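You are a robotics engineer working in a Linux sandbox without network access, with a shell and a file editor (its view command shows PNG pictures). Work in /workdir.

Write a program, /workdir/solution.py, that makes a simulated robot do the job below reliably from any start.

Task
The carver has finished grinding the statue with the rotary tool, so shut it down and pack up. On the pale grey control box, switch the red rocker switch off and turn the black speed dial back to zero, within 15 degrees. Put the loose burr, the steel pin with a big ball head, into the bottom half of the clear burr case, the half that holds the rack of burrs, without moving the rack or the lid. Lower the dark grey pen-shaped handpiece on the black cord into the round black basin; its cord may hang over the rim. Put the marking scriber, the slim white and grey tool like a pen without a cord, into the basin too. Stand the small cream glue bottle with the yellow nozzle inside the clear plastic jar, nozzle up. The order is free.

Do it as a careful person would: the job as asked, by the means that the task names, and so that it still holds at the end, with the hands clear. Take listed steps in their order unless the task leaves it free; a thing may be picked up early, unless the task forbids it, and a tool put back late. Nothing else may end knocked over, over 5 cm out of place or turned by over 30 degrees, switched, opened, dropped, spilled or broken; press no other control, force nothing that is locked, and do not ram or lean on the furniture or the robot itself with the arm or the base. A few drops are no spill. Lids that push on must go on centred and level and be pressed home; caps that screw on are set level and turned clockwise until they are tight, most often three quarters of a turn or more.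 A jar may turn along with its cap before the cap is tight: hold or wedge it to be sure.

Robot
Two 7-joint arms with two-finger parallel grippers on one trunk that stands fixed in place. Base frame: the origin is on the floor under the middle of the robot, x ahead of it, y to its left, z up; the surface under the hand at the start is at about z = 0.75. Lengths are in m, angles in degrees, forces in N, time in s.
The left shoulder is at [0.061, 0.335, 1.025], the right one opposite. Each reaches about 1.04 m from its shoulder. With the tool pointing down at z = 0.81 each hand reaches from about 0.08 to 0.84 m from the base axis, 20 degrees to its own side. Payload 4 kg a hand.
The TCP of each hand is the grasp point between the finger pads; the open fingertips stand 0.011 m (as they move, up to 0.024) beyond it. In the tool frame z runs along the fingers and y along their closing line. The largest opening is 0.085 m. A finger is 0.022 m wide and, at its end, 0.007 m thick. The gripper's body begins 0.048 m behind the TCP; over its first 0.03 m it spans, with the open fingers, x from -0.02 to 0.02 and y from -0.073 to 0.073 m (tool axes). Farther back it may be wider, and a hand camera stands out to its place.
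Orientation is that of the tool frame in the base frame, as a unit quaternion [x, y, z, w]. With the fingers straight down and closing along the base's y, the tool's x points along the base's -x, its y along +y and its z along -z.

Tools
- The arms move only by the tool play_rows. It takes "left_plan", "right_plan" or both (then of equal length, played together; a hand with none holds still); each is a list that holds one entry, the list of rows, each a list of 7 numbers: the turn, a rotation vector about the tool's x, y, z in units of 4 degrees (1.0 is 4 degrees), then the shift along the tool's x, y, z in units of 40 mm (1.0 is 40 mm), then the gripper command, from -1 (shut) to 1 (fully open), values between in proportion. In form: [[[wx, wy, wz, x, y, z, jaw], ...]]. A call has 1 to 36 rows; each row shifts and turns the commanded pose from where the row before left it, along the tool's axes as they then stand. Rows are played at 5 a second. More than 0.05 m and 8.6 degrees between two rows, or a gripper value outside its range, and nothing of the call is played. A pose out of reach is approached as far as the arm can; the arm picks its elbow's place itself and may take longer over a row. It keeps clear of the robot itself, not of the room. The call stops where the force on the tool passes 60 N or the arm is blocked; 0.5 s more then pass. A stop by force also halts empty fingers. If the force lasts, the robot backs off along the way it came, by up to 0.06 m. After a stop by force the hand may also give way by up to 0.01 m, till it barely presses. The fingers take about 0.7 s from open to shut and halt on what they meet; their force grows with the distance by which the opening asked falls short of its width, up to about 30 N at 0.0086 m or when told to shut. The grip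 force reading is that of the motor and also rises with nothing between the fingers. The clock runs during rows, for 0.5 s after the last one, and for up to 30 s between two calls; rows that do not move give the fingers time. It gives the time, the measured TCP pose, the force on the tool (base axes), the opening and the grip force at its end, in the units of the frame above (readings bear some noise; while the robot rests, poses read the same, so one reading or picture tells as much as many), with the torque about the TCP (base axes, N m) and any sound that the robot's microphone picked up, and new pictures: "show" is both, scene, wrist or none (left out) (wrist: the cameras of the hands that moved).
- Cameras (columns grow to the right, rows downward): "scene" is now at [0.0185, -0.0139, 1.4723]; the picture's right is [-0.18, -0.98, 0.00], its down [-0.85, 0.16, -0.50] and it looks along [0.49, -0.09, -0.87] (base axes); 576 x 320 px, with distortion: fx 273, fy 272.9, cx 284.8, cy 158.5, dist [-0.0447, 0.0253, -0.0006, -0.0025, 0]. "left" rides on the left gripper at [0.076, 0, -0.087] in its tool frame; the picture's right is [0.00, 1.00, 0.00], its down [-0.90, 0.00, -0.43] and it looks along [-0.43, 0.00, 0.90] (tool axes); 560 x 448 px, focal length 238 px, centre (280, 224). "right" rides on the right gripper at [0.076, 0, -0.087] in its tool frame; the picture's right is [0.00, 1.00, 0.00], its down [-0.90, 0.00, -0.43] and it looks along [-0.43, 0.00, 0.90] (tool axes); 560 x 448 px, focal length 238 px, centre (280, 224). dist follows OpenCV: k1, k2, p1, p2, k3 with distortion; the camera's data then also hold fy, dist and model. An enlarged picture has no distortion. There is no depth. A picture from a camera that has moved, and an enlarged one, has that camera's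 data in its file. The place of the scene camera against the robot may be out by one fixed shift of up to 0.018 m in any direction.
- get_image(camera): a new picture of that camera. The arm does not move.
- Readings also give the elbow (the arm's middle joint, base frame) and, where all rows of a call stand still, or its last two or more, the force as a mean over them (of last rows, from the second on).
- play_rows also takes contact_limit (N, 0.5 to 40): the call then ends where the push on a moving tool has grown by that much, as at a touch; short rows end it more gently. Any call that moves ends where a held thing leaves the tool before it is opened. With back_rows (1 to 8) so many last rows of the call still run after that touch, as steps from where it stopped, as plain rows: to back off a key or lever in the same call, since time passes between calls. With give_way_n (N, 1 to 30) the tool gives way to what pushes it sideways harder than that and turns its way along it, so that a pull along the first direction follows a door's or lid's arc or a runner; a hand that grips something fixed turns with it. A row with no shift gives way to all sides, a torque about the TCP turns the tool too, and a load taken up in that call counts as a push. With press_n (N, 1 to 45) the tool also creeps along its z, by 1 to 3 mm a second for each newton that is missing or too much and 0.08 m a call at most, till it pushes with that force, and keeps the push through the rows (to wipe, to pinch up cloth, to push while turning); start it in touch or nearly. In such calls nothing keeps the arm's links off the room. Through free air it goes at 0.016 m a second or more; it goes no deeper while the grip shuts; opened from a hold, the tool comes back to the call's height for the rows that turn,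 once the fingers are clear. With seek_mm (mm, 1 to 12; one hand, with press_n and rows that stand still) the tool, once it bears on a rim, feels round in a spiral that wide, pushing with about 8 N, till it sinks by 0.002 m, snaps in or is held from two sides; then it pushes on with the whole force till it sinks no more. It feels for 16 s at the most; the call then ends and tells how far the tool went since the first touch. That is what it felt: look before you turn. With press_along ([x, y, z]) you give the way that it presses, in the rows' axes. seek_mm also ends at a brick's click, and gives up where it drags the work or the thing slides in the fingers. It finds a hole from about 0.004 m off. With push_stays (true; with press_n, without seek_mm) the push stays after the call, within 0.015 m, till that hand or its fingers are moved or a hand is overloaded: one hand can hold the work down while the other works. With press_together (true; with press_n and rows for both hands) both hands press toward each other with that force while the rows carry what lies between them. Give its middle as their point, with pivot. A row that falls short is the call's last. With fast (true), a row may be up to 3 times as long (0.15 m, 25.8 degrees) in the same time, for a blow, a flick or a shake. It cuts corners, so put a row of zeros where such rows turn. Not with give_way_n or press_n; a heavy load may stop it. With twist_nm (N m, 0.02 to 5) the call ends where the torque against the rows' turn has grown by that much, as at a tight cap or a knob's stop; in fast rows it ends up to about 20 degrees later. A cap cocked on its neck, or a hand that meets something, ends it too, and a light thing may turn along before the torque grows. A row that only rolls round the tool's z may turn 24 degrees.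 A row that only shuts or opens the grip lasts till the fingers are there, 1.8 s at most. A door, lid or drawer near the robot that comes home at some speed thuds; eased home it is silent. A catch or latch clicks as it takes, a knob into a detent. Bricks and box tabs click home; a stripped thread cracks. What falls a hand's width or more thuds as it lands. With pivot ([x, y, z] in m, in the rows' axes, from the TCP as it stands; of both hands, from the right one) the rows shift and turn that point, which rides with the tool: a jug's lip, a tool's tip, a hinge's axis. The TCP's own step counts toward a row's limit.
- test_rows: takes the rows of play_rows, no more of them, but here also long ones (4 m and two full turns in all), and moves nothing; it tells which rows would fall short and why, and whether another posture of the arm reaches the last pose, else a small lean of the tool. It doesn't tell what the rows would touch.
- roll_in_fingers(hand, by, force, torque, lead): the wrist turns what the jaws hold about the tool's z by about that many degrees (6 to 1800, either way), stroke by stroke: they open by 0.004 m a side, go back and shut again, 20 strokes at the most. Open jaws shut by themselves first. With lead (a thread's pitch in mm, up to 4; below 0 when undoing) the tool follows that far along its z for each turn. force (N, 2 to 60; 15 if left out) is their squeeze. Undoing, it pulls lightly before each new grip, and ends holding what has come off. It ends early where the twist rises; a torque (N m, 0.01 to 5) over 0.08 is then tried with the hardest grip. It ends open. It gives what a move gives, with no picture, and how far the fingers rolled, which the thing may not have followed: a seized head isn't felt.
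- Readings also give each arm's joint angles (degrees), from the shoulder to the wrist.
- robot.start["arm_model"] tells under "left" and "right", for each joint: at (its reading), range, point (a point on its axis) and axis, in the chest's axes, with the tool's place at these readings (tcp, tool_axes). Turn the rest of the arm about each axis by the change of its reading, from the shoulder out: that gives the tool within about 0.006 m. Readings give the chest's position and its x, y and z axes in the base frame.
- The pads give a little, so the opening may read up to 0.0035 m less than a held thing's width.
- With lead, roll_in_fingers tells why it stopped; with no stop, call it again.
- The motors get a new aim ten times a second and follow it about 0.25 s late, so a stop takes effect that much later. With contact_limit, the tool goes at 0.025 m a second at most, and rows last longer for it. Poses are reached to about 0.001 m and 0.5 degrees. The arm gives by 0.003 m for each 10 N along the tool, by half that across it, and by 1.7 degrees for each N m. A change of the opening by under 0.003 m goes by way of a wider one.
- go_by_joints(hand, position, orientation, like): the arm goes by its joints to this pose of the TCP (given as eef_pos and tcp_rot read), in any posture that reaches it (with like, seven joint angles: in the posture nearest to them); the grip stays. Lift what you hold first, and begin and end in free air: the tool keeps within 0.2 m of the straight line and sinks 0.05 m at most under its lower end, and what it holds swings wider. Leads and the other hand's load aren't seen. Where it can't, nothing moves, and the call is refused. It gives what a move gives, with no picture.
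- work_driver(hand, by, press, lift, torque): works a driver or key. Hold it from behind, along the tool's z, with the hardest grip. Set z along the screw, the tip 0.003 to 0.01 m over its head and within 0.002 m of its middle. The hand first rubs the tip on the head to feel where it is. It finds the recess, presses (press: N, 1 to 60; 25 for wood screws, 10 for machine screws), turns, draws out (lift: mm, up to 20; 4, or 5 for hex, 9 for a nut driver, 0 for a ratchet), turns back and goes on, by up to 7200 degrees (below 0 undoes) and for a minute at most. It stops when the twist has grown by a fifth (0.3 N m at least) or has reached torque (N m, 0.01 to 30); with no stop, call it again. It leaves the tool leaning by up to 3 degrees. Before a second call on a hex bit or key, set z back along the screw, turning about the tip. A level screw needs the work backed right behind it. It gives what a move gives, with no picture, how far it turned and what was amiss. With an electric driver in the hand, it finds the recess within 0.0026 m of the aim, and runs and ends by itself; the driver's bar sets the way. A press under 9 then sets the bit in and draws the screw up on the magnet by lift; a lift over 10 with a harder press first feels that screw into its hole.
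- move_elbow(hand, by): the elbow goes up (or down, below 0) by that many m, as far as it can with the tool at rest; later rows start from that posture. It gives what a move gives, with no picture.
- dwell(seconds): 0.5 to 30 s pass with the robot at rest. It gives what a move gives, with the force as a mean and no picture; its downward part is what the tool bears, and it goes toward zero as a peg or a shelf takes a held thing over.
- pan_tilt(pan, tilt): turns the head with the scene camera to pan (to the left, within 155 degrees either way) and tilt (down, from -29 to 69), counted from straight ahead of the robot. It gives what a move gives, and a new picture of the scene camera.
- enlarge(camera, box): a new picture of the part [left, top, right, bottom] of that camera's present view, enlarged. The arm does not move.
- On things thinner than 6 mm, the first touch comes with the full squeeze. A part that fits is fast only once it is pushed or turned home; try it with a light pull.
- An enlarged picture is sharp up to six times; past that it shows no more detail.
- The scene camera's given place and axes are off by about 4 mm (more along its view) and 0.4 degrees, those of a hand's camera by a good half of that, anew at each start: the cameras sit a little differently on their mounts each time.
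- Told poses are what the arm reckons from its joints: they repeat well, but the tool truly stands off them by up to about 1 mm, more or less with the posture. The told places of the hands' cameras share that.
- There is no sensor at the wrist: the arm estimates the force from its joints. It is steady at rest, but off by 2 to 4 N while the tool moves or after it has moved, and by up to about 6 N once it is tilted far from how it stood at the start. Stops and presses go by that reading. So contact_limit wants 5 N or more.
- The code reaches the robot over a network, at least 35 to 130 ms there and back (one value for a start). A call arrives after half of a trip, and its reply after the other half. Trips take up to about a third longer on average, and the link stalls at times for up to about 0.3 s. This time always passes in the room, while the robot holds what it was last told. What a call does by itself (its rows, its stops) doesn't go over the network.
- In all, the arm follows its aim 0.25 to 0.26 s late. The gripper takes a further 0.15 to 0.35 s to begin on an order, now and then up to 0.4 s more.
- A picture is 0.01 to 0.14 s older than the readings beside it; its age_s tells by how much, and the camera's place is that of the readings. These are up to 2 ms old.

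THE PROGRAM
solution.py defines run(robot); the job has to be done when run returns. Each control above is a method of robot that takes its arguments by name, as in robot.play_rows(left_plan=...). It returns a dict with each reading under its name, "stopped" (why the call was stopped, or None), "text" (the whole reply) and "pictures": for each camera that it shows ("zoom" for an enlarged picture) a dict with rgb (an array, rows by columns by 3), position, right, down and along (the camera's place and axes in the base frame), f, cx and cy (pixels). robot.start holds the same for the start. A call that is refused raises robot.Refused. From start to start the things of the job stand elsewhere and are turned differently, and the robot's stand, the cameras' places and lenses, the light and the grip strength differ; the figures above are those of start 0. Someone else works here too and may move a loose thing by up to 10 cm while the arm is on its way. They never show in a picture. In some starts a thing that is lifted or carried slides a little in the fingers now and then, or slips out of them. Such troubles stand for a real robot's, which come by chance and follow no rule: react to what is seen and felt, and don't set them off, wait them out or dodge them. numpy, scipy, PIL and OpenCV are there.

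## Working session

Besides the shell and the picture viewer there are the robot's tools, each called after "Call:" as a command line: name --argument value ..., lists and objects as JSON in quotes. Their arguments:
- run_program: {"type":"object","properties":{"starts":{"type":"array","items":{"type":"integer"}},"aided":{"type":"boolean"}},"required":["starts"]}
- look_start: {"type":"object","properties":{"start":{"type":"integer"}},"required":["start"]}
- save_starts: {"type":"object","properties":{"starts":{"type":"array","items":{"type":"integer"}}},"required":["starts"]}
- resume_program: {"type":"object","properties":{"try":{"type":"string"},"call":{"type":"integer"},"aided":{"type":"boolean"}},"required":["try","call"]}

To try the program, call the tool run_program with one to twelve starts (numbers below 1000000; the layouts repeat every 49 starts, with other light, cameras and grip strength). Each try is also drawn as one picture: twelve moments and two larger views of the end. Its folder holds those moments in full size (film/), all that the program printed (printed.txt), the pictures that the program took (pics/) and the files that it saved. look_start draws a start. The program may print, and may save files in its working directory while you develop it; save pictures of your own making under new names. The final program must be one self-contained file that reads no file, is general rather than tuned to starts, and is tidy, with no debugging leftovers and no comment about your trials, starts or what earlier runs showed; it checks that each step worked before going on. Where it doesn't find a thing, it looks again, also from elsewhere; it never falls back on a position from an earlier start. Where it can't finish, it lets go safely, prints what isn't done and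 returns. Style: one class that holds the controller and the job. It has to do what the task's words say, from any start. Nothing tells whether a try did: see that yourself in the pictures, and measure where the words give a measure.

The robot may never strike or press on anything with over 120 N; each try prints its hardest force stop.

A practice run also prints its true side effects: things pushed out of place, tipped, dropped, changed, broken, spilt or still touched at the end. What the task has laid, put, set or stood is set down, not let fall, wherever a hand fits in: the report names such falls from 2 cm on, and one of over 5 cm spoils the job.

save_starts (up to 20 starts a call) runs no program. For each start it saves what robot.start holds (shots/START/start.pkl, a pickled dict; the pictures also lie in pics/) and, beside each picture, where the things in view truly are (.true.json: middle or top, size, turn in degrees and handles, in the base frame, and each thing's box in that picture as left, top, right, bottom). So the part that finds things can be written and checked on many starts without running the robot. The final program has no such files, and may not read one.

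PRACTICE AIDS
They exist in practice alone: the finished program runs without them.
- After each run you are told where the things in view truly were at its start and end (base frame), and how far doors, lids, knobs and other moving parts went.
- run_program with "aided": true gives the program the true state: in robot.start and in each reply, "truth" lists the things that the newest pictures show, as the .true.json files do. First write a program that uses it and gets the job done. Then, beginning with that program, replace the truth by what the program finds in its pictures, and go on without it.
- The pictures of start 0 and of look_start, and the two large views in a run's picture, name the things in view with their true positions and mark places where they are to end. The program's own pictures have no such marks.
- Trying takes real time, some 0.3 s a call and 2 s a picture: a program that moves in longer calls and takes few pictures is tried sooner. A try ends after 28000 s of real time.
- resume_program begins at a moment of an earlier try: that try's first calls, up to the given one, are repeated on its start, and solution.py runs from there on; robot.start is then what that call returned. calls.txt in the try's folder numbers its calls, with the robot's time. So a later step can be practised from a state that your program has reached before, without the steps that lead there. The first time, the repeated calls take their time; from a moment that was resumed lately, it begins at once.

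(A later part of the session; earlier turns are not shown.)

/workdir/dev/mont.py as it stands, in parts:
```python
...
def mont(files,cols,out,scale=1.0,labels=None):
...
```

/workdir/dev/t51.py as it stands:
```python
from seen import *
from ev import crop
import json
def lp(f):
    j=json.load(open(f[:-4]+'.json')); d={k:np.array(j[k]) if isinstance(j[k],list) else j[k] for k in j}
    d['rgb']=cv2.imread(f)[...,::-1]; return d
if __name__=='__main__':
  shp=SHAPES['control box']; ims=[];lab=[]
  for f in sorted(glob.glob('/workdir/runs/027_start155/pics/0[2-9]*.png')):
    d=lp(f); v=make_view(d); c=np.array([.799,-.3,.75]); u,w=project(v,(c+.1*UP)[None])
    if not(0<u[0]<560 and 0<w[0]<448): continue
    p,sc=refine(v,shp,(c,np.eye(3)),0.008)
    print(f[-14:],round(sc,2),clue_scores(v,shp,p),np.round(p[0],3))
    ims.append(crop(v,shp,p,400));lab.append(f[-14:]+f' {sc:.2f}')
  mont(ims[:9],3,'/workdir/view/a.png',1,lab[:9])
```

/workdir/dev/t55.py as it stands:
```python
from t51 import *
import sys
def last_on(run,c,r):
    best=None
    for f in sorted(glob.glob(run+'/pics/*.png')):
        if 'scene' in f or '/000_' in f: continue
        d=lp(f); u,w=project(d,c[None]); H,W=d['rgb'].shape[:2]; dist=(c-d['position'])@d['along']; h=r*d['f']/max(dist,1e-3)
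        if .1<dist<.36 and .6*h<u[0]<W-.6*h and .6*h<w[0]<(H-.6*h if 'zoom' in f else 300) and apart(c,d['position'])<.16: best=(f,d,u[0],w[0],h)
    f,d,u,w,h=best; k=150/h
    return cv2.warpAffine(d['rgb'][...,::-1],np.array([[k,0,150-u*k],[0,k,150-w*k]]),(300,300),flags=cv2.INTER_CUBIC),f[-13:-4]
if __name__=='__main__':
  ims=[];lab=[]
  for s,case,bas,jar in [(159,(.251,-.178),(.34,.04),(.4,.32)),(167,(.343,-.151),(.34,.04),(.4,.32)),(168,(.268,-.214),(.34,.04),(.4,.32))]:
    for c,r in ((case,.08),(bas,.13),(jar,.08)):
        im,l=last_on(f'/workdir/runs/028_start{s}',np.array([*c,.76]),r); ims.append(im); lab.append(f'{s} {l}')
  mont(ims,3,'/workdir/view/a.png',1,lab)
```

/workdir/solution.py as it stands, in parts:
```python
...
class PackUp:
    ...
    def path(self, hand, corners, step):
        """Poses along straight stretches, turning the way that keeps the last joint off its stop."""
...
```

View /workdir/view/a.png

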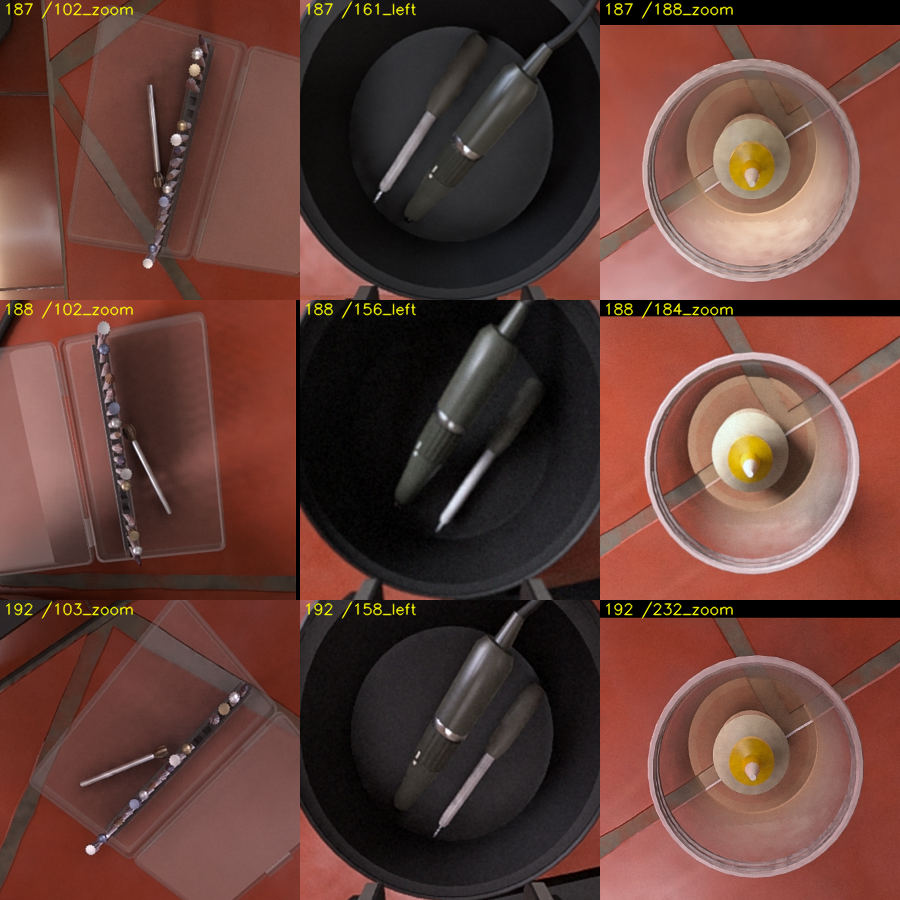

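Call:
run_program --starts '[193,194,20311,47125,88902,130457,251866,377013,490238,612749,758390,903571]'

```text
start 193: the program ran to its end; ended at 285 s after 157 calls; force stops 0; side effects: none; picture: runs/035_start193/film.png
truly, at the start (base frame, m): power switch middle [0.839, -0.266, 0.842], turned to 14.0 degrees (shut -14.0, open 14.0); speed dial middle [0.899, -0.3, 0.853], turned to 150.0 degrees (shut 0.0, open 270.0); round burr middle [0.486, -0.34, 0.753], turned -90.0 degrees; burr case top [0.325, -0.161, 0.754], turned 113.0 degrees; rotary handpiece middle [0.776, 0.281, 0.763], turned 126.0 degrees; black rubber basin top [0.44, 0.04, 0.754], turned -90.0 degrees; marking scriber middle [0.606, 0.263, 0.759], turned 98.0 degrees; glue bottle middle [0.299, 0.323, 0.799], turned -122.0 degrees; plastic jar top [0.5, 0.32, 0.753], turned -90.0 degrees; plastic jar middle [0.5, 0.32, 0.797], turned -90.0 degrees; drum burr middle [0.352, -0.204, 0.781], turned 114.0 degrees; cone burr middle [0.345, -0.187, 0.781], turned 114.0 degrees; drum burr middle [0.342, -0.176, 0.777], turned 114.0 degrees; drum burr middle [0.329, -0.15, 0.781], turned 114.0 degrees; black rubber basin middle [0.44, 0.04, 0.786], turned -90.0 degrees; flame burr middle [0.32, -0.129, 0.781], turned 114.0 degrees
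truly, at the end (base frame, m): power switch middle [0.837, -0.266, 0.842], turned to -14.0 degrees (shut -14.0, open 14.0); speed dial middle [0.899, -0.3, 0.853], turned to 1.5 degrees (shut 0.0, open 270.0); round burr middle [0.327, -0.154, 0.757], turned 44.0 degrees; burr case top [0.325, -0.161, 0.754], turned 113.0 degrees; rotary handpiece middle [0.439, 0.033, 0.786], turned -161.0 degrees; black rubber basin top [0.44, 0.04, 0.754], turned -90.0 degrees; marking scriber middle [0.464, 0.059, 0.763], turned 131.0 degrees; glue bottle middle [0.502, 0.322, 0.803], turned -121.0 degrees; plastic jar middle [0.5, 0.32, 0.797], turned -90.0 degrees; whetstone soaking trough middle [0.66, -0.625, 0.777], turned 0.0 degrees; large whetstone middle [0.68, -0.53, 0.764], turned -10.0 degrees
truly, parts that move: power switch turns from -14 (shut) to 14 (open) degrees: 14 at the start, -14 to 14 on the way, -14 at the end; speed dial turns from 0 (shut) to 270 (open) degrees: 150 at the start, 1.5 to 150 on the way, 1.5 at the end; collet ring turns from 0 (shut) to 60 (open) degrees: -0 at the start, -0 to -0 on the way, 0 at the end; burr case lid turns from 0 (shut) to 180 (open) degrees: 180 at the start, 180 to 180 on the way, 180 at the end; direction switch slides from 0 (shut) to 16 (open) mm: 0 at the start, 0 to 0 on the way, 0 at the end; burr rack turns from 0 (shut) to 75 (open) degrees: 71.8 at the start, 71.8 to 71.8 on the way, 71.8 at the end
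All done.

start 194: the program ran to its end; ended at 264 s after 159 calls; force stops 0; side effects: none; picture: runs/035_start194/film.png
truly, at the start (base frame, m): power switch middle [0.739, -0.216, 0.842], turned to 14.0 degrees (shut -14.0, open 14.0); speed dial middle [0.799, -0.25, 0.853], turned to 150.0 degrees (shut 0.0, open 270.0); round burr middle [0.386, -0.29, 0.753], turned -90.0 degrees; burr case top [0.231, -0.163, 0.754], turned -107.0 degrees; rotary handpiece middle [0.677, 0.331, 0.763], turned 126.0 degrees; black rubber basin top [0.34, 0.09, 0.754], turned -90.0 degrees; marking scriber middle [0.506, 0.313, 0.759], turned 98.0 degrees; glue bottle middle [0.219, 0.311, 0.799], turned -173.0 degrees; plastic jar top [0.4, 0.37, 0.753], turned -90.0 degrees; plastic jar middle [0.4, 0.37, 0.797], turned -90.0 degrees; black rubber basin middle [0.34, 0.09, 0.786], turned -90.0 degrees; collet ring middle [0.676, 0.331, 0.763], turned to -0.0 degrees (shut 0.0, open 60.0); whetstone soaking trough middle [0.56, -0.575, 0.777], turned 0.0 degrees; large whetstone middle [0.58, -0.48, 0.764], turned -10.0 degrees; small lead plug middle [0.755, 0.131, 0.753], turned 82.0 degrees; handpiece cord middle [0.609, -0.029, 0.753]
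truly, at the end (base frame, m): power switch middle [0.737, -0.216, 0.842], turned to -14.0 degrees (shut -14.0, open 14.0); speed dial middle [0.799, -0.25, 0.853], turned to 1.0 degrees (shut 0.0, open 270.0); round burr middle [0.248, -0.168, 0.757], turned 162.0 degrees; burr case top [0.231, -0.163, 0.754], turned -107.0 degrees; rotary handpiece middle [0.35, 0.099, 0.785], turned -157.0 degrees; black rubber basin top [0.34, 0.09, 0.754], turned -90.0 degrees; marking scriber middle [0.317, 0.067, 0.763], turned 132.0 degrees; glue bottle middle [0.392, 0.37, 0.803], turned -153.0 degrees; plastic jar top [0.4, 0.37, 0.753], turned -90.0 degrees; plastic jar middle [0.4, 0.37, 0.797], turned -90.0 degrees; whetstone soaking trough middle [0.56, -0.575, 0.777], turned 0.0 degrees; large whetstone middle [0.58, -0.48, 0.764], turned -10.0 degrees; rough prop block middle [0.689, 0.536, 0.772], turned -149.0 degrees
truly, parts that move: power switch turns from -14 (shut) to 14 (open) degrees: 14 at the start, -14 to 14 on the way, -14 at the end; speed dial turns from 0 (shut) to 270 (open) degrees: 150 at the start, 0.6 to 150 on the way, 1 at the end; collet ring turns from 0 (shut) to 60 (open) degrees: -0 at the start, -0 to -0 on the way, 0 at the end; burr rack turns from 0 (shut) to 75 (open) degrees: 72.1 at the start, 72.1 to 72.1 on the way, 72.1 at the end; burr case lid turns from 0 (shut) to 180 (open) degrees: 180 at the start, 180 to 180 on the way, 180 at the end; direction switch slides from 0 (shut) to 16 (open) mm: 0 at the start, 0 to 0 on the way, 0 at the end
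All done.

start 20311: the program ran to its end; ended at 277 s after 158 calls; force stops 0; side effects: none; picture: runs/035_start20311/film.png
truly, at the start (base frame, m): power switch middle [0.739, -0.266, 0.842], turned to 14.0 degrees (shut -14.0, open 14.0); speed dial middle [0.799, -0.3, 0.853], turned to 150.0 degrees (shut 0.0, open 270.0); round burr middle [0.386, -0.34, 0.753], turned -87.0 degrees; burr case top [0.27, -0.255, 0.754], turned 26.0 degrees; rotary handpiece middle [0.676, 0.281, 0.763], turned 126.0 degrees; black rubber basin top [0.34, 0.04, 0.754], turned -90.0 degrees; marking scriber middle [0.506, 0.263, 0.759], turned 98.0 degrees; glue bottle middle [0.265, 0.309, 0.799], turned 172.0 degrees; plastic jar top [0.4, 0.32, 0.753], turned -90.0 degrees; plastic jar middle [0.4, 0.32, 0.797], turned -90.0 degrees; black rubber basin middle [0.34, 0.04, 0.786], turned -90.0 degrees; whetstone soaking trough middle [0.56, -0.625, 0.777], turned 0.0 degrees; burr case lid middle [0.304, -0.324, 0.753], turned to 180.0 degrees (shut 0.0, open 180.0); large whetstone middle [0.58, -0.53, 0.764], turned -10.0 degrees; drum burr middle [0.23, -0.284, 0.781], turned 26.0 degrees; ball burr middle [0.236, -0.283, 0.778], turned 26.0 degrees
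truly, at the end (base frame, m): power switch middle [0.737, -0.266, 0.842], turned to -14.0 degrees (shut -14.0, open 14.0); speed dial middle [0.798, -0.3, 0.853], turned to 0.7 degrees (shut 0.0, open 270.0); burr case top [0.27, -0.255, 0.754], turned 26.0 degrees; rotary handpiece middle [0.336, 0.037, 0.786], turned -162.0 degrees; black rubber basin top [0.34, 0.04, 0.754], turned -90.0 degrees; marking scriber middle [0.364, 0.057, 0.763], turned 131.0 degrees; glue bottle middle [0.397, 0.32, 0.803], turned -174.0 degrees; plastic jar top [0.4, 0.32, 0.753], turned -90.0 degrees; plastic jar middle [0.4, 0.32, 0.797], turned -90.0 degrees; whetstone soaking trough middle [0.56, -0.625, 0.777], turned 0.0 degrees; large whetstone middle [0.58, -0.53, 0.764], turned -10.0 degrees; burr case lid middle [0.304, -0.324, 0.753], turned to 180.0 degrees (shut 0.0, open 180.0); drum burr middle [0.23, -0.284, 0.781], turned 26.0 degrees; cone burr middle [0.246, -0.277, 0.781], turned 26.0 degrees; ball burr middle [0.236, -0.283, 0.778], turned 26.0 degrees; drum burr middle [0.257, -0.273, 0.777], turned 26.0 degrees
truly, parts that move: power switch turns from -14 (shut) to 14 (open) degrees: 14 at the start, -14 to 14 on the way, -14 at the end; speed dial turns from 0 (shut) to 270 (open) degrees: 150 at the start, 0.7 to 150.3 on the way, 0.7 at the end; burr case lid turns from 0 (shut) to 180 (open) degrees: 180 at the start, 180 to 180 on the way, 180 at the end; collet ring turns from 0 (shut) to 60 (open) degrees: -0 at the start, -0 to -0 on the way, 0 at the end; burr rack turns from 0 (shut) to 75 (open) degrees: 72.3 at the start, 72.3 to 72.3 on the way, 72.3 at the end; direction switch slides from 0 (shut) to 16 (open) mm: 0 at the start, 0 to 0 on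 the way, 0 at the end
All done.

start 47125: the program ran to its end; ended at 259 s after 155 calls; force stops 0; side effects: none; picture: runs/035_start47125/film.png
truly, at the start (base frame, m): power switch middle [0.739, -0.216, 0.842], turned to 14.0 degrees (shut -14.0, open 14.0); speed dial middle [0.799, -0.25, 0.853], turned to 150.0 degrees (shut 0.0, open 270.0); round burr middle [0.386, -0.29, 0.753], turned -90.0 degrees; burr case top [0.277, -0.169, 0.754], turned 14.0 degrees; rotary handpiece middle [0.677, 0.331, 0.763], turned 126.0 degrees; black rubber basin top [0.34, 0.09, 0.754], turned -90.0 degrees; marking scriber middle [0.506, 0.313, 0.759], turned 98.0 degrees; glue bottle middle [0.385, 0.457, 0.799], turned -144.0 degrees; plastic jar top [0.4, 0.37, 0.753], turned -90.0 degrees; plastic jar middle [0.4, 0.37, 0.797], turned -90.0 degrees; whetstone soaking trough middle [0.56, -0.575, 0.777], turned 0.0 degrees; large whetstone middle [0.58, -0.48, 0.764], turned -10.0 degrees; collet ring middle [0.676, 0.331, 0.763], turned to -0.0 degrees (shut 0.0, open 60.0); rough prop block middle [0.689, 0.536, 0.772], turned -149.0 degrees; black rubber basin middle [0.34, 0.09, 0.786], turned -90.0 degrees
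truly, at the end (base frame, m): power switch middle [0.738, -0.216, 0.842], turned to -14.0 degrees (shut -14.0, open 14.0); speed dial middle [0.799, -0.25, 0.853], turned to 0.6 degrees (shut 0.0, open 270.0); round burr middle [0.274, -0.153, 0.757], turned -78.0 degrees; burr case top [0.277, -0.169, 0.754], turned 14.0 degrees; rotary handpiece middle [0.349, 0.101, 0.785], turned -155.0 degrees; black rubber basin top [0.34, 0.09, 0.754], turned -90.0 degrees; marking scriber middle [0.316, 0.071, 0.763], turned 131.0 degrees; glue bottle middle [0.401, 0.372, 0.803], turned 157.0 degrees; plastic jar top [0.4, 0.37, 0.753], turned -90.0 degrees; plastic jar middle [0.4, 0.37, 0.797], turned -90.0 degrees; whetstone soaking trough middle [0.56, -0.575, 0.777], turned 0.0 degrees; large whetstone middle [0.58, -0.48, 0.764], turned -10.0 degrees; rough prop block middle [0.689, 0.536, 0.772], turned -149.0 degrees
truly, parts that move: power switch turns from -14 (shut) to 14 (open) degrees: 14 at the start, -14 to 14 on the way, -14 at the end; speed dial turns from 0 (shut) to 270 (open) degrees: 150 at the start, 0.6 to 150.1 on the way, 0.6 at the end; collet ring turns from 0 (shut) to 60 (open) degrees: -0 at the start, -0 to -0 on the way, 0 at the end; burr rack turns from 0 (shut) to 75 (open) degrees: 72.1 at the start, 72.1 to 72.1 on the way, 72.1 at the end; burr case lid turns from 0 (shut) to 180 (open) degrees: 180 at the start, 180 to 180 on the way, 180 at the end; direction switch slides from 0 (shut) to 16 (open) mm: 0 at the start, 0 to 0 on the way, 0 at the end
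All done.

start 88902: the program ran to its end; ended at 280 s after 156 calls; force stops 0; side effects: none; picture: runs/035_start88902/film.png
truly, at the start (base frame, m): power switch middle [0.739, -0.216, 0.842], turned to 14.0 degrees (shut -14.0, open 14.0); speed dial middle [0.799, -0.25, 0.853], turned to 150.0 degrees (shut 0.0, open 270.0); round burr middle [0.386, -0.29, 0.753], turned -90.0 degrees; burr case top [0.273, -0.222, 0.754], turned 146.0 degrees; rotary handpiece middle [0.676, 0.331, 0.763], turned 126.0 degrees; black rubber basin top [0.34, 0.09, 0.754], turned -90.0 degrees; marking scriber middle [0.506, 0.313, 0.759], turned 98.0 degrees; glue bottle middle [0.387, 0.262, 0.799], turned -3.0 degrees; plastic jar top [0.4, 0.37, 0.753], turned -90.0 degrees; whetstone soaking trough middle [0.56, -0.575, 0.777], turned 0.0 degrees; plastic jar middle [0.4, 0.37, 0.797], turned -90.0 degrees; large whetstone middle [0.58, -0.48, 0.764], turned -10.0 degrees; black rubber basin middle [0.34, 0.09, 0.786], turned -90.0 degrees
truly, at the end (base frame, m): power switch middle [0.737, -0.216, 0.842], turned to -14.0 degrees (shut -14.0, open 14.0); speed dial middle [0.799, -0.25, 0.853], turned to 1.4 degrees (shut 0.0, open 270.0); round burr middle [0.272, -0.238, 0.757], turned -125.0 degrees; burr case top [0.273, -0.222, 0.754], turned 146.0 degrees; rotary handpiece middle [0.335, 0.083, 0.785], turned -147.0 degrees; black rubber basin top [0.34, 0.09, 0.754], turned -90.0 degrees; marking scriber middle [0.36, 0.112, 0.763], turned 144.0 degrees; glue bottle middle [0.401, 0.37, 0.803], turned 12.0 degrees; plastic jar middle [0.4, 0.37, 0.797], turned -90.0 degrees; whetstone soaking trough middle [0.56, -0.575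, 0.777], turned 0.0 degrees; large whetstone middle [0.58, -0.48, 0.764], turned -10.0 degrees; drum burr middle [0.319, -0.243, 0.781], turned 146.0 degrees; rough prop block middle [0.689, 0.536, 0.772], turned -149.0 degrees
truly, parts that move: power switch turns from -14 (shut) to 14 (open) degrees: 14 at the start, -14 to 14 on the way, -14 at the end; speed dial turns from 0 (shut) to 270 (open) degrees: 150 at the start, 1.4 to 150.1 on the way, 1.4 at the end; collet ring turns from 0 (shut) to 60 (open) degrees: -0 at the start, -0 to -0 on the way, 0 at the end; burr rack turns from 0 (shut) to 75 (open) degrees: 72.1 at the start, 72.1 to 72.1 on the way, 72.1 at the end; burr case lid turns from 0 (shut) to 180 (open) degrees: 180 at the start, 180 to 180 on the way, 180 at the end; direction switch slides from 0 (shut) to 16 (open) mm: 0 at the start, 0 to 0 on the way, 0 at the end
All done.

start 130457: the program ran to its end; ended at 269 s after 153 calls; force stops 0; side effects: none; picture: runs/035_start130457/film.png
truly, at the start (base frame, m): speed dial middle [0.849, -0.35, 0.853], turned to 150.0 degrees (shut 0.0, open 270.0); round burr middle [0.436, -0.39, 0.753], turned -90.0 degrees; burr case top [0.306, -0.259, 0.754], turned 20.0 degrees; rotary handpiece middle [0.726, 0.231, 0.763], turned 126.0 degrees; black rubber basin top [0.39, -0.01, 0.754], turned -90.0 degrees; marking scriber middle [0.556, 0.213, 0.759], turned 98.0 degrees; glue bottle middle [0.29, 0.149, 0.799], turned 65.0 degrees; black rubber basin middle [0.39, -0.01, 0.786], turned -90.0 degrees; plastic jar middle [0.45, 0.27, 0.797], turned -90.0 degrees; burr case lid middle [0.332, -0.332, 0.753], turned to 180.0 degrees (shut 0.0, open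 180.0); drum burr middle [0.262, -0.284, 0.781], turned 20.0 degrees; collet ring middle [0.726, 0.231, 0.763], turned to -0.0 degrees (shut 0.0, open 60.0); ball burr middle [0.268, -0.283, 0.778], turned 20.0 degrees; cone burr middle [0.278, -0.278, 0.781], turned 20.0 degrees; needle burr middle [0.273, -0.281, 0.778], turned 20.0 degrees; flame burr middle [0.284, -0.277, 0.777], turned 20.0 degrees
truly, at the end (base frame, m): speed dial middle [0.849, -0.35, 0.853], turned to 1.5 degrees (shut 0.0, open 270.0); burr case top [0.306, -0.259, 0.754], turned 20.0 degrees; rotary handpiece middle [0.397, 0.003, 0.785], turned -158.0 degrees; black rubber basin top [0.39, -0.01, 0.754], turned -90.0 degrees; marking scriber middle [0.369, -0.032, 0.763], turned 132.0 degrees; glue bottle middle [0.451, 0.27, 0.803], turned 110.0 degrees; plastic jar middle [0.45, 0.27, 0.797], turned -90.0 degrees; burr case lid middle [0.332, -0.332, 0.753], turned to 180.0 degrees (shut 0.0, open 180.0); whetstone soaking trough middle [0.61, -0.675, 0.777], turned 0.0 degrees; large whetstone middle [0.63, -0.58, 0.764], turned -10.0 degrees; drum burr middle [0.262, -0.284, 0.781], turned 20.0 degrees; cone burr middle [0.278, -0.278, 0.781], turned 20.0 degrees; ball burr middle [0.268, -0.283, 0.778], turned 20.0 degrees; drum burr middle [0.29, -0.275, 0.777], turned 20.0 degrees; flame burr middle [0.284, -0.277, 0.777], turned 20.0 degrees; ball burr middle [0.295, -0.274, 0.776], turned 20.0 degrees
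truly, parts that move: speed dial turns from 0 (shut) to 270 (open) degrees: 150 at the start, 1.5 to 150.1 on the way, 1.5 at the end; burr case lid turns from 0 (shut) to 180 (open) degrees: 180 at the start, 180 to 180 on the way, 180 at the end; collet ring turns from 0 (shut) to 60 (open) degrees: -0 at the start, -0 to -0 on the way, 0 at the end; burr rack turns from 0 (shut) to 75 (open) degrees: 72.1 at the start, 72.1 to 72.1 on the way, 72.1 at the end; power switch turns from -14 (shut) to 14 (open) degrees: 14 at the start, -14 to 14 on the way, -14 at the end; direction switch slides from 0 (shut) to 16 (open) mm: 0 at the start, 0 to 0 on the way, 0 at the end
All done.

start 251866: the program ran to its end; ended at 273 s after 153 calls; force stops 0; side effects: none; picture: runs/035_start251866/film.png
truly, at the start (base frame, m): power switch middle [0.739, -0.316, 0.842], turned to 14.0 degrees (shut -14.0, open 14.0); speed dial middle [0.799, -0.35, 0.853], turned to 150.0 degrees (shut 0.0, open 270.0); round burr middle [0.386, -0.39, 0.753], turned -90.0 degrees; burr case top [0.267, -0.188, 0.754], turned 8.0 degrees; rotary handpiece middle [0.676, 0.231, 0.763], turned 126.0 degrees; black rubber basin top [0.34, -0.01, 0.754], turned -90.0 degrees; marking scriber middle [0.506, 0.213, 0.759], turned 98.0 degrees; glue bottle middle [0.308, 0.414, 0.799], turned 50.0 degrees; plastic jar top [0.4, 0.27, 0.753], turned -90.0 degrees; plastic jar middle [0.4, 0.27, 0.797], turned -90.0 degrees; whetstone soaking trough middle [0.56, -0.675, 0.777], turned 0.0 degrees; large whetstone middle [0.58, -0.58, 0.764], turned -10.0 degrees; black rubber basin middle [0.34, -0.01, 0.786], turned -90.0 degrees
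truly, at the end (base frame, m): power switch middle [0.737, -0.316, 0.842], turned to -14.0 degrees (shut -14.0, open 14.0); speed dial middle [0.799, -0.35, 0.853], turned to 0.8 degrees (shut 0.0, open 270.0); round burr middle [0.266, -0.174, 0.757], turned 97.0 degrees; burr case top [0.267, -0.188, 0.754], turned 8.0 degrees; rotary handpiece middle [0.348, 0.001, 0.785], turned -157.0 degrees; black rubber basin top [0.34, -0.01, 0.754], turned -90.0 degrees; marking scriber middle [0.318, -0.032, 0.763], turned 132.0 degrees; glue bottle middle [0.401, 0.27, 0.803], turned 35.0 degrees; plastic jar middle [0.4, 0.27, 0.797], turned -90.0 degrees; large whetstone middle [0.58, -0.58, 0.764], turned -10.0 degrees; whetstone soaking trough middle [0.56, -0.675, 0.777], turned 0.0 degrees; handpiece rest middle [0.56, -0.35, 0.765], turned -90.0 degrees; rough prop block middle [0.659, 0.599, 0.772], turned -143.0 degrees; burr case lid middle [0.278, -0.264, 0.753], turned to 180.0 degrees (shut 0.0, open 180.0); rough prop block middle [0.689, 0.436, 0.772], turned -149.0 degrees
truly, parts that move: power switch turns from -14 (shut) to 14 (open) degrees: 14 at the start, -14 to 14 on the way, -14 at the end; speed dial turns from 0 (shut) to 270 (open) degrees: 150 at the start, 0.8 to 150 on the way, 0.8 at the end; burr case lid turns from 0 (shut) to 180 (open) degrees: 180 at the start, 180 to 180 on the way, 180 at the end; collet ring turns from 0 (shut) to 60 (open) degrees: -0 at the start, -0 to -0 on the way, 0 at the end; burr rack turns from 0 (shut) to 75 (open) degrees: 72.1 at the start, 72.1 to 72.1 on the way, 72.1 at the end; direction switch slides from 0 (shut) to 16 (open) mm: 0 at the start, 0 to 0 on the way, 0 at the end
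All done.

start 377013: the program ran to its end; ended at 270 s after 157 calls; force stops 0; side effects: none; picture: runs/035_start377013/film.png
truly, at the start (base frame, m): power switch middle [0.789, -0.266, 0.842], turned to 14.0 degrees (shut -14.0, open 14.0); speed dial middle [0.849, -0.3, 0.853], turned to 150.0 degrees (shut 0.0, open 270.0); round burr middle [0.436, -0.34, 0.753], turned -90.0 degrees; burr case top [0.332, -0.177, 0.754], turned -57.0 degrees; rotary handpiece middle [0.726, 0.281, 0.763], turned 126.0 degrees; black rubber basin top [0.39, 0.04, 0.754], turned -90.0 degrees; marking scriber middle [0.556, 0.263, 0.759], turned 98.0 degrees; glue bottle middle [0.323, 0.492, 0.799], turned -85.0 degrees; plastic jar top [0.45, 0.32, 0.753], turned -90.0 degrees; plastic jar middle [0.45, 0.32, 0.797], turned -90.0 degrees; black rubber basin middle [0.39, 0.04, 0.786], turned -90.0 degrees
truly, at the end (base frame, m): power switch middle [0.787, -0.266, 0.842], turned to -14.0 degrees (shut -14.0, open 14.0); speed dial middle [0.849, -0.299, 0.853], turned to 0.7 degrees (shut 0.0, open 270.0); round burr middle [0.343, -0.168, 0.757], turned 22.0 degrees; burr case top [0.332, -0.177, 0.754], turned -57.0 degrees; rotary handpiece middle [0.388, 0.032, 0.786], turned -148.0 degrees; black rubber basin top [0.39, 0.04, 0.754], turned -90.0 degrees; marking scriber middle [0.408, 0.063, 0.763], turned 144.0 degrees; glue bottle middle [0.451, 0.32, 0.803], turned -114.0 degrees; plastic jar top [0.45, 0.32, 0.753], turned -90.0 degrees; plastic jar middle [0.45, 0.32, 0.797], turned -90.0 degrees; whetstone soaking trough middle [0.61, -0.625, 0.777], turned 0.0 degrees; large whetstone middle [0.63, -0.53, 0.764],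 turned -10.0 degrees; needle burr middle [0.351, -0.223, 0.781], turned -57.0 degrees; ball burr middle [0.347, -0.218, 0.779], turned -57.0 degrees
truly, parts that move: power switch turns from -14 (shut) to 14 (open) degrees: 14 at the start, -14 to 14 on the way, -14 at the end; speed dial turns from 0 (shut) to 270 (open) degrees: 150 at the start, 0.7 to 150 on the way, 0.7 at the end; collet ring turns from 0 (shut) to 60 (open) degrees: -0 at the start, -0 to -0 on the way, 0 at the end; burr rack turns from 0 (shut) to 75 (open) degrees: 72.1 at the start, 72.1 to 72.1 on the way, 72.1 at the end; direction switch slides from 0 (shut) to 16 (open) mm: 0 at the start, 0 to 0 on the way, 0 at the end; burr case lid turns from 0 (shut) to 180 (open) degrees: 180 at the start, 180 to 180 on the way, 180 at the end
All done.

start 490238: the program ran to its end; ended at 252 s after 154 calls; force stops 0; side effects: none; picture: runs/035_start490238/film.png
truly, at the start (base frame, m): power switch middle [0.739, -0.266, 0.842], turned to 14.0 degrees (shut -14.0, open 14.0); speed dial middle [0.799, -0.3, 0.853], turned to 150.0 degrees (shut 0.0, open 270.0); round burr middle [0.386, -0.34, 0.753], turned -90.0 degrees; burr case top [0.295, -0.194, 0.754], turned -99.0 degrees; rotary handpiece middle [0.676, 0.281, 0.763], turned 126.0 degrees; black rubber basin top [0.34, 0.04, 0.754], turned -90.0 degrees; marking scriber middle [0.506, 0.263, 0.759], turned 98.0 degrees; glue bottle middle [0.293, 0.322, 0.799], turned -148.0 degrees; plastic jar top [0.4, 0.32, 0.753], turned -90.0 degrees; plastic jar middle [0.4, 0.32, 0.797], turned -90.0 degrees; collet ring middle [0.676, 0.281, 0.763], turned to -0.0 degrees (shut 0.0, open 60.0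); black rubber basin middle [0.34, 0.04, 0.786], turned -90.0 degrees; whetstone soaking trough middle [0.56, -0.625, 0.777], turned 0.0 degrees; large whetstone middle [0.58, -0.53, 0.764], turned -10.0 degrees; small lead plug middle [0.755, 0.082, 0.753], turned 82.0 degrees; rough prop block middle [0.689, 0.486, 0.772], turned -149.0 degrees
truly, at the end (base frame, m): power switch middle [0.737, -0.266, 0.842], turned to -14.0 degrees (shut -14.0, open 14.0); speed dial middle [0.799, -0.3, 0.853], turned to 1.3 degrees (shut 0.0, open 270.0); round burr middle [0.313, -0.197, 0.757], turned -10.0 degrees; burr case top [0.295, -0.194, 0.754], turned -99.0 degrees; rotary handpiece middle [0.345, 0.054, 0.785], turned -155.0 degrees; black rubber basin top [0.34, 0.04, 0.754], turned -90.0 degrees; marking scriber middle [0.316, 0.019, 0.763], turned 132.0 degrees; glue bottle middle [0.401, 0.32, 0.803], turned -149.0 degrees; plastic jar middle [0.4, 0.32, 0.797], turned -90.0 degrees; whetstone soaking trough middle [0.56, -0.625, 0.777], turned 0.0 degrees; large whetstone middle [0.58, -0.53, 0.764], turned -10.0 degrees; rough prop block middle [0.689, 0.486, 0.772], turned -149.0 degrees; rough prop block middle [0.659, 0.649, 0.772], turned -143.0 degrees
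truly, parts that move: power switch turns from -14 (shut) to 14 (open) degrees: 14 at the start, -14 to 14 on the way, -14 at the end; speed dial turns from 0 (shut) to 270 (open) degrees: 150 at the start, 0.8 to 150.1 on the way, 1.3 at the end; collet ring turns from 0 (shut) to 60 (open) degrees: -0 at the start, -0 to -0 on the way, 0 at the end; burr rack turns from 0 (shut) to 75 (open) degrees: 72.1 at the start, 72.1 to 72.1 on the way, 72.1 at the end; burr case lid turns from 0 (shut) to 180 (open) degrees: 180 at the start, 180 to 180 on the way, 180 at the end; direction switch slides from 0 (shut) to 16 (open) mm: 0 at the start, 0 to 0 on the way, 0 at the end
All done.

start 612749: the program ran to its end; ended at 251 s after 152 calls; force stops 0; side effects: none; picture: runs/035_start612749/film.png
truly, at the start (base frame, m): power switch middle [0.739, -0.266, 0.842], turned to 14.0 degrees (shut -14.0, open 14.0); speed dial middle [0.799, -0.3, 0.853], turned to 150.0 degrees (shut 0.0, open 270.0); round burr middle [0.386, -0.34, 0.753], turned -90.0 degrees; burr case top [0.224, -0.191, 0.754], turned -85.0 degrees; rotary handpiece middle [0.676, 0.281, 0.763], turned 126.0 degrees; black rubber basin top [0.34, 0.04, 0.754], turned -90.0 degrees; marking scriber middle [0.506, 0.263, 0.759], turned 98.0 degrees; glue bottle middle [0.313, 0.232, 0.799], turned 26.0 degrees; plastic jar top [0.4, 0.32, 0.753], turned -90.0 degrees; plastic jar middle [0.4, 0.32, 0.797], turned -90.0 degrees; collet ring middle [0.676, 0.281, 0.763], turned to -0.0 degrees (shut 0.0, open 60.0); black rubber basin middle [0.34, 0.04, 0.786], turned -90.0 degrees; whetstone soaking trough middle [0.56, -0.625, 0.777], turned 0.0 degrees; small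 lead plug middle [0.755, 0.082, 0.753], turned 82.0 degrees; large whetstone middle [0.58, -0.53, 0.764], turned -10.0 degrees; rough prop block middle [0.689, 0.486, 0.772], turned -149.0 degrees
truly, at the end (base frame, m): power switch middle [0.737, -0.266, 0.842], turned to -14.0 degrees (shut -14.0, open 14.0); speed dial middle [0.799, -0.299, 0.853], turned to 1.0 degrees (shut 0.0, open 270.0); round burr middle [0.24, -0.189, 0.757], turned 4.0 degrees; burr case top [0.224, -0.191, 0.754], turned -85.0 degrees; rotary handpiece middle [0.349, 0.047, 0.786], turned -157.0 degrees; black rubber basin top [0.34, 0.04, 0.754], turned -90.0 degrees; marking scriber middle [0.316, 0.018, 0.763], turned 131.0 degrees; glue bottle middle [0.402, 0.32, 0.803], turned 56.0 degrees; plastic jar middle [0.4, 0.32, 0.797], turned -90.0 degrees; whetstone soaking trough middle [0.56, -0.625, 0.777], turned 0.0 degrees; large whetstone middle [0.58, -0.53, 0.764], turned -10.0 degrees; rough prop block middle [0.689, 0.486, 0.772], turned -149.0 degrees; rough prop block middle [0.659, 0.649, 0.772], turned -143.0 degrees
truly, parts that move: power switch turns from -14 (shut) to 14 (open) degrees: 14 at the start, -14 to 14 on the way, -14 at the end; speed dial turns from 0 (shut) to 270 (open) degrees: 150 at the start, 1 to 150 on the way, 1 at the end; collet ring turns from 0 (shut) to 60 (open) degrees: -0 at the start, -0 to -0 on the way, 0 at the end; burr rack turns from 0 (shut) to 75 (open) degrees: 72.1 at the start, 72.1 to 72.1 on the way, 72.1 at the end; burr case lid turns from 0 (shut) to 180 (open) degrees: 180 at the start, 180 to 180 on the way, 180 at the end; direction switch slides from 0 (shut) to 16 (open) mm: 0 at the start, 0 to 0 on the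 way, 0 at the end
All done.

start 758390: the program ran to its end; ended at 284 s after 158 calls; force stops 0; side effects: none; picture: runs/035_start758390/film.png
truly, at the start (base frame, m): power switch middle [0.739, -0.316, 0.842], turned to 14.0 degrees (shut -14.0, open 14.0); speed dial middle [0.799, -0.35, 0.853], turned to 150.0 degrees (shut 0.0, open 270.0); round burr middle [0.386, -0.39, 0.753], turned -90.0 degrees; burr case top [0.261, -0.223, 0.754], turned 99.0 degrees; rotary handpiece middle [0.676, 0.231, 0.763], turned 126.0 degrees; black rubber basin top [0.34, -0.01, 0.754], turned -90.0 degrees; marking scriber middle [0.506, 0.213, 0.759], turned 98.0 degrees; glue bottle middle [0.197, 0.198, 0.799], turned 174.0 degrees; plastic jar top [0.4, 0.27, 0.753], turned -90.0 degrees; plastic jar middle [0.4, 0.27, 0.797], turned -90.0 degrees; black rubber basin middle [0.34, -0.01, 0.786], turned -90.0 degrees; collet ring middle [0.676, 0.231, 0.763], turned to -0.0 degrees (shut 0.0, open 60.0); handpiece cord middle [0.609, -0.129, 0.753]; needle burr middle [0.261, -0.173, 0.781], turned 99.0 degrees; ball burr middle [0.263, -0.179, 0.779], turned 99.0 degrees
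truly, at the end (base frame, m): power switch middle [0.738, -0.316, 0.842], turned to -14.0 degrees (shut -14.0, open 14.0); speed dial middle [0.8, -0.349, 0.853], turned to 0.9 degrees (shut 0.0, open 270.0); burr case top [0.261, -0.223, 0.754], turned 99.0 degrees; rotary handpiece middle [0.349, -0.001, 0.785], turned -156.0 degrees; black rubber basin top [0.34, -0.01, 0.754], turned -90.0 degrees; marking scriber middle [0.318, -0.031, 0.763], turned 131.0 degrees; glue bottle middle [0.397, 0.271, 0.803], turned -140.0 degrees; plastic jar top [0.4, 0.27, 0.753], turned -90.0 degrees; plastic jar middle [0.4, 0.27, 0.797], turned -90.0 degrees; large whetstone middle [0.58, -0.58, 0.764], turned -10.0 degrees; whetstone soaking trough middle [0.56, -0.675, 0.777], turned 0.0 degrees; drum burr middle [0.277, -0.27, 0.781], turned 99.0 degrees; handpiece rest middle [0.56, -0.35, 0.765], turned -90.0 degrees; cone burr middle [0.275, -0.253, 0.781], turned 99.0 degrees; rough prop block middle [0.659, 0.599, 0.772], turned -143.0 degrees; drum burr middle [0.274, -0.242, 0.777], turned 99.0 degrees
truly, parts that move: power switch turns from -14 (shut) to 14 (open) degrees: 14 at the start, -14 to 14 on the way, -14 at the end; speed dial turns from 0 (shut) to 270 (open) degrees: 150 at the start, 0.9 to 150 on the way, 0.9 at the end; collet ring turns from 0 (shut) to 60 (open) degrees: -0 at the start, -0 to -0 on the way, 0 at the end; burr rack turns from 0 (shut) to 75 (open) degrees: 72.1 at the start, 72.1 to 72.1 on the way, 72.1 at the end; burr case lid turns from 0 (shut) to 180 (open) degrees: 180 at the start, 180 to 180 on the way, 180 at the end; direction switch slides from 0 (shut) to 16 (open) mm: 0 at the start, 0 to 0 on the way, 0 at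 the end
All done.

start 903571: the program ran to its end; ended at 297 s after 175 calls; force stops 0; side effects: none; picture: runs/035_start903571/film.png
truly, at the start (base frame, m): power switch middle [0.739, -0.266, 0.842], turned to 14.0 degrees (shut -14.0, open 14.0); speed dial middle [0.799, -0.3, 0.853], turned to 150.0 degrees (shut 0.0, open 270.0); round burr middle [0.386, -0.34, 0.753], turned -90.0 degrees; burr case top [0.314, -0.202, 0.754], turned 123.0 degrees; rotary handpiece middle [0.676, 0.281, 0.763], turned 126.0 degrees; black rubber basin top [0.34, 0.04, 0.754], turned -90.0 degrees; marking scriber middle [0.506, 0.263, 0.759], turned 98.0 degrees; glue bottle middle [0.361, 0.459, 0.799], turned -155.0 degrees; plastic jar top [0.4, 0.32, 0.753], turned -90.0 degrees; plastic jar middle [0.4, 0.32, 0.797], turned -90.0 degrees; collet ring middle [0.676, 0.281, 0.763], turned to -0.0 degrees (shut 0.0, open 60.0); black rubber basin middle [0.34, 0.04, 0.786], turned -90.0 degrees; whetstone soaking trough middle [0.56, -0.625, 0.777], turned 0.0 degrees; large whetstone middle [0.58, -0.53, 0.764], turned -10.0 degrees; rough prop block middle [0.689, 0.486, 0.772], turned -149.0 degrees; small lead plug middle [0.755, 0.081, 0.753], turned 82.0 degrees
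truly, at the end (base frame, m): power switch middle [0.737, -0.266, 0.842], turned to -14.0 degrees (shut -14.0, open 14.0); speed dial middle [0.799, -0.3, 0.853], turned to 1.5 degrees (shut 0.0, open 270.0); round burr middle [0.304, -0.233, 0.757], turned 36.0 degrees; burr case top [0.314, -0.202, 0.754], turned 123.0 degrees; rotary handpiece middle [0.335, 0.037, 0.785], turned -149.0 degrees; black rubber basin top [0.34, 0.04, 0.754], turned -90.0 degrees; marking scriber middle [0.359, 0.063, 0.763], turned 144.0 degrees; glue bottle middle [0.402, 0.321, 0.803], turned 159.0 degrees; plastic jar middle [0.4, 0.32, 0.797], turned -90.0 degrees; whetstone soaking trough middle [0.56, -0.625, 0.777], turned 0.0 degrees; large whetstone middle [0.58, -0.53, 0.764], turned -10.0 degrees; drum burr middle [0.348, -0.238, 0.781], turned 123.0 degrees; rough prop block middle [0.689, 0.486, 0.772], turned -149.0 degrees; rough prop block middle [0.659, 0.649, 0.772], turned -143.0 degrees
truly, parts that move: power switch turns from -14 (shut) to 14 (open) degrees: 14 at the start, -14 to 14 on the way, -14 at the end; speed dial turns from 0 (shut) to 270 (open) degrees: 150 at the start, 1.5 to 150 on the way, 1.5 at the end; collet ring turns from 0 (shut) to 60 (open) degrees: -0 at the start, -0 to -0 on the way, 0 at the end; burr rack turns from 0 (shut) to 75 (open) degrees: 72.1 at the start, 72.1 to 72.1 on the way, 72.1 at the end; direction switch slides from 0 (shut) to 16 (open) mm: 0 at the start, 0 to 0 on the way, 0 at the end; burr case lid turns from 0 (shut) to 180 (open) degrees: 180 at the start, 180 to 180 on the way, 180 at the end
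Mishap: the bottle has slipped.
All done.
```

```bash
cd /workdir; cmp solution.py sol_034.py && cmp solution.py runs/035_start903571/solution.py && echo same; cd dev; export OMP_NUM_THREADS=1 OPENBLAS_NUM_THREADS=1; cat > t62.py <<'EOF'
from t55 import *
ims=[];lab=[]
for s,case,bas,jar in [(20311,(.27,-.255),(.34,.04),(.4,.32)),(130457,(.306,-.259),(.39,-.01),(.45,.27)),(758390,(.261,-.223),(.34,-.01),(.4,.27)),(903571,(.314,-.202),(.34,.04),(.4,.32))]:
    for c,r in ((case,.08),(bas,.13),(jar,.08)):
        im,l=last_on(f'/workdir/runs/035_start{s}',np.array([*c,.76]),r); ims.append(im); lab.append(f'{s} {l}')
mont(ims,3,'/workdir/view/a.png',1,lab)
EOF
python3 t62.py; grep -H . /workdir/runs/03[45]_*/printed.txt | grep -v "All done"
```

```text
same
/workdir/runs/034_start192/printed.txt:Mishap: the bottle has slipped.
/workdir/runs/035_start903571/printed.txt:Mishap: the bottle has slipped.
```

View /workdir/view/a.png

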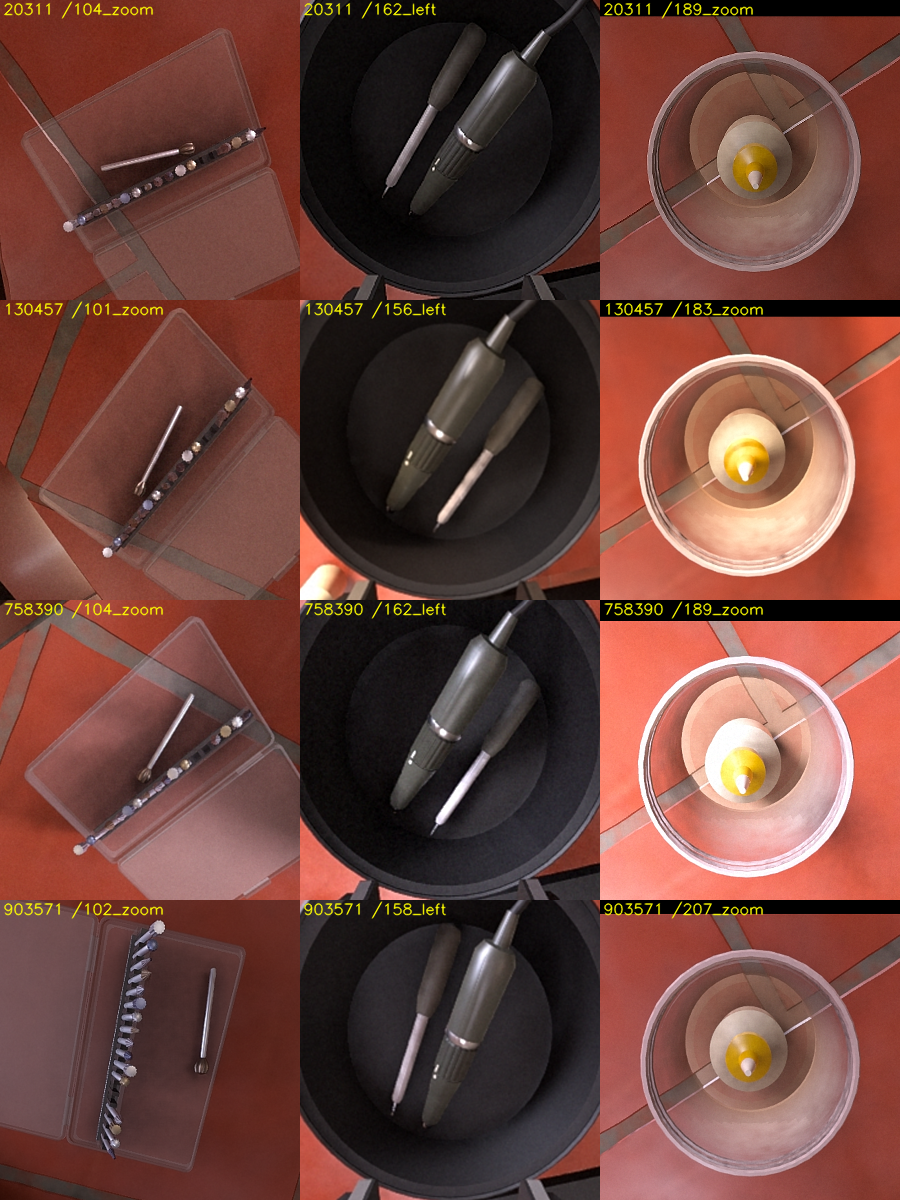

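```bash
cd /workdir/dev; export OMP_NUM_THREADS=1 OPENBLAS_NUM_THREADS=1; cat > t63.py <<'EOF'
from t51 import *
import os
ims=[];lab=[]
for run,first in (('034_start192',165),('035_start903571',165)):
    fs=[f for f in sorted(glob.glob(f'/workdir/runs/{run}/pics/*_left.png')) if int(os.path.basename(f)[:3])>=first]
    print(run,[os.path.basename(f)[:3] for f in fs])
    for f in fs[:12]:
        ims.append(cv2.resize(cv2.imread(f),(280,224))); lab.append(run[9:]+' '+os.path.basename(f)[:3])
    while len(ims)%6: ims.append(np.zeros((224,280,3),np.uint8)); lab.append('')
mont(ims,6,'/workdir/view/a.png',1,lab)
EOF
python3 t63.py; cd /workdir; echo "--- leftovers:"; grep -n -i "truth\|open(\|pickle\|debug\|imread\|imwrite\|trial\|start [0-9]\|TODO" solution.py; echo "--- prints:"; grep -n "print(" solution.py; echo "--- long lines:"; awk 'length>120' solution.py; grep -n "^class " solution.py; python3 - <<'EOF'
import ast,re
s=open('/workdir/solution.py').read(); t=ast.parse(s)
names=[n.name for n in ast.walk(t) if isinstance(n,ast.FunctionDef)]+[x.id for n in t.body if isinstance(n,ast.Assign) for g in n.targets for x in ast.walk(g) if isinstance(x,ast.Name)]+[(a.asname or a.name) for n in t.body if isinstance(n,(ast.Import,ast.ImportFrom)) for a in n.names]
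print('unused:',[n for n in names if len(re.findall(r'\b'+n+r'\b',s))<2])
EOF
```

```text
034_start192 ['168', '177', '180', '204', '207', '210', '214', '221', '231']
035_start903571 ['167', '182', '185', '190', '196', '206']
--- leftovers:
--- prints:
1279:            print(f"Mishap: {mishap}.")
1305:        print("Not done: " + "; ".join(left_over) + "." if left_over else "All done.")
--- long lines:
719:class PackUp:
unused: ['__init__']
```

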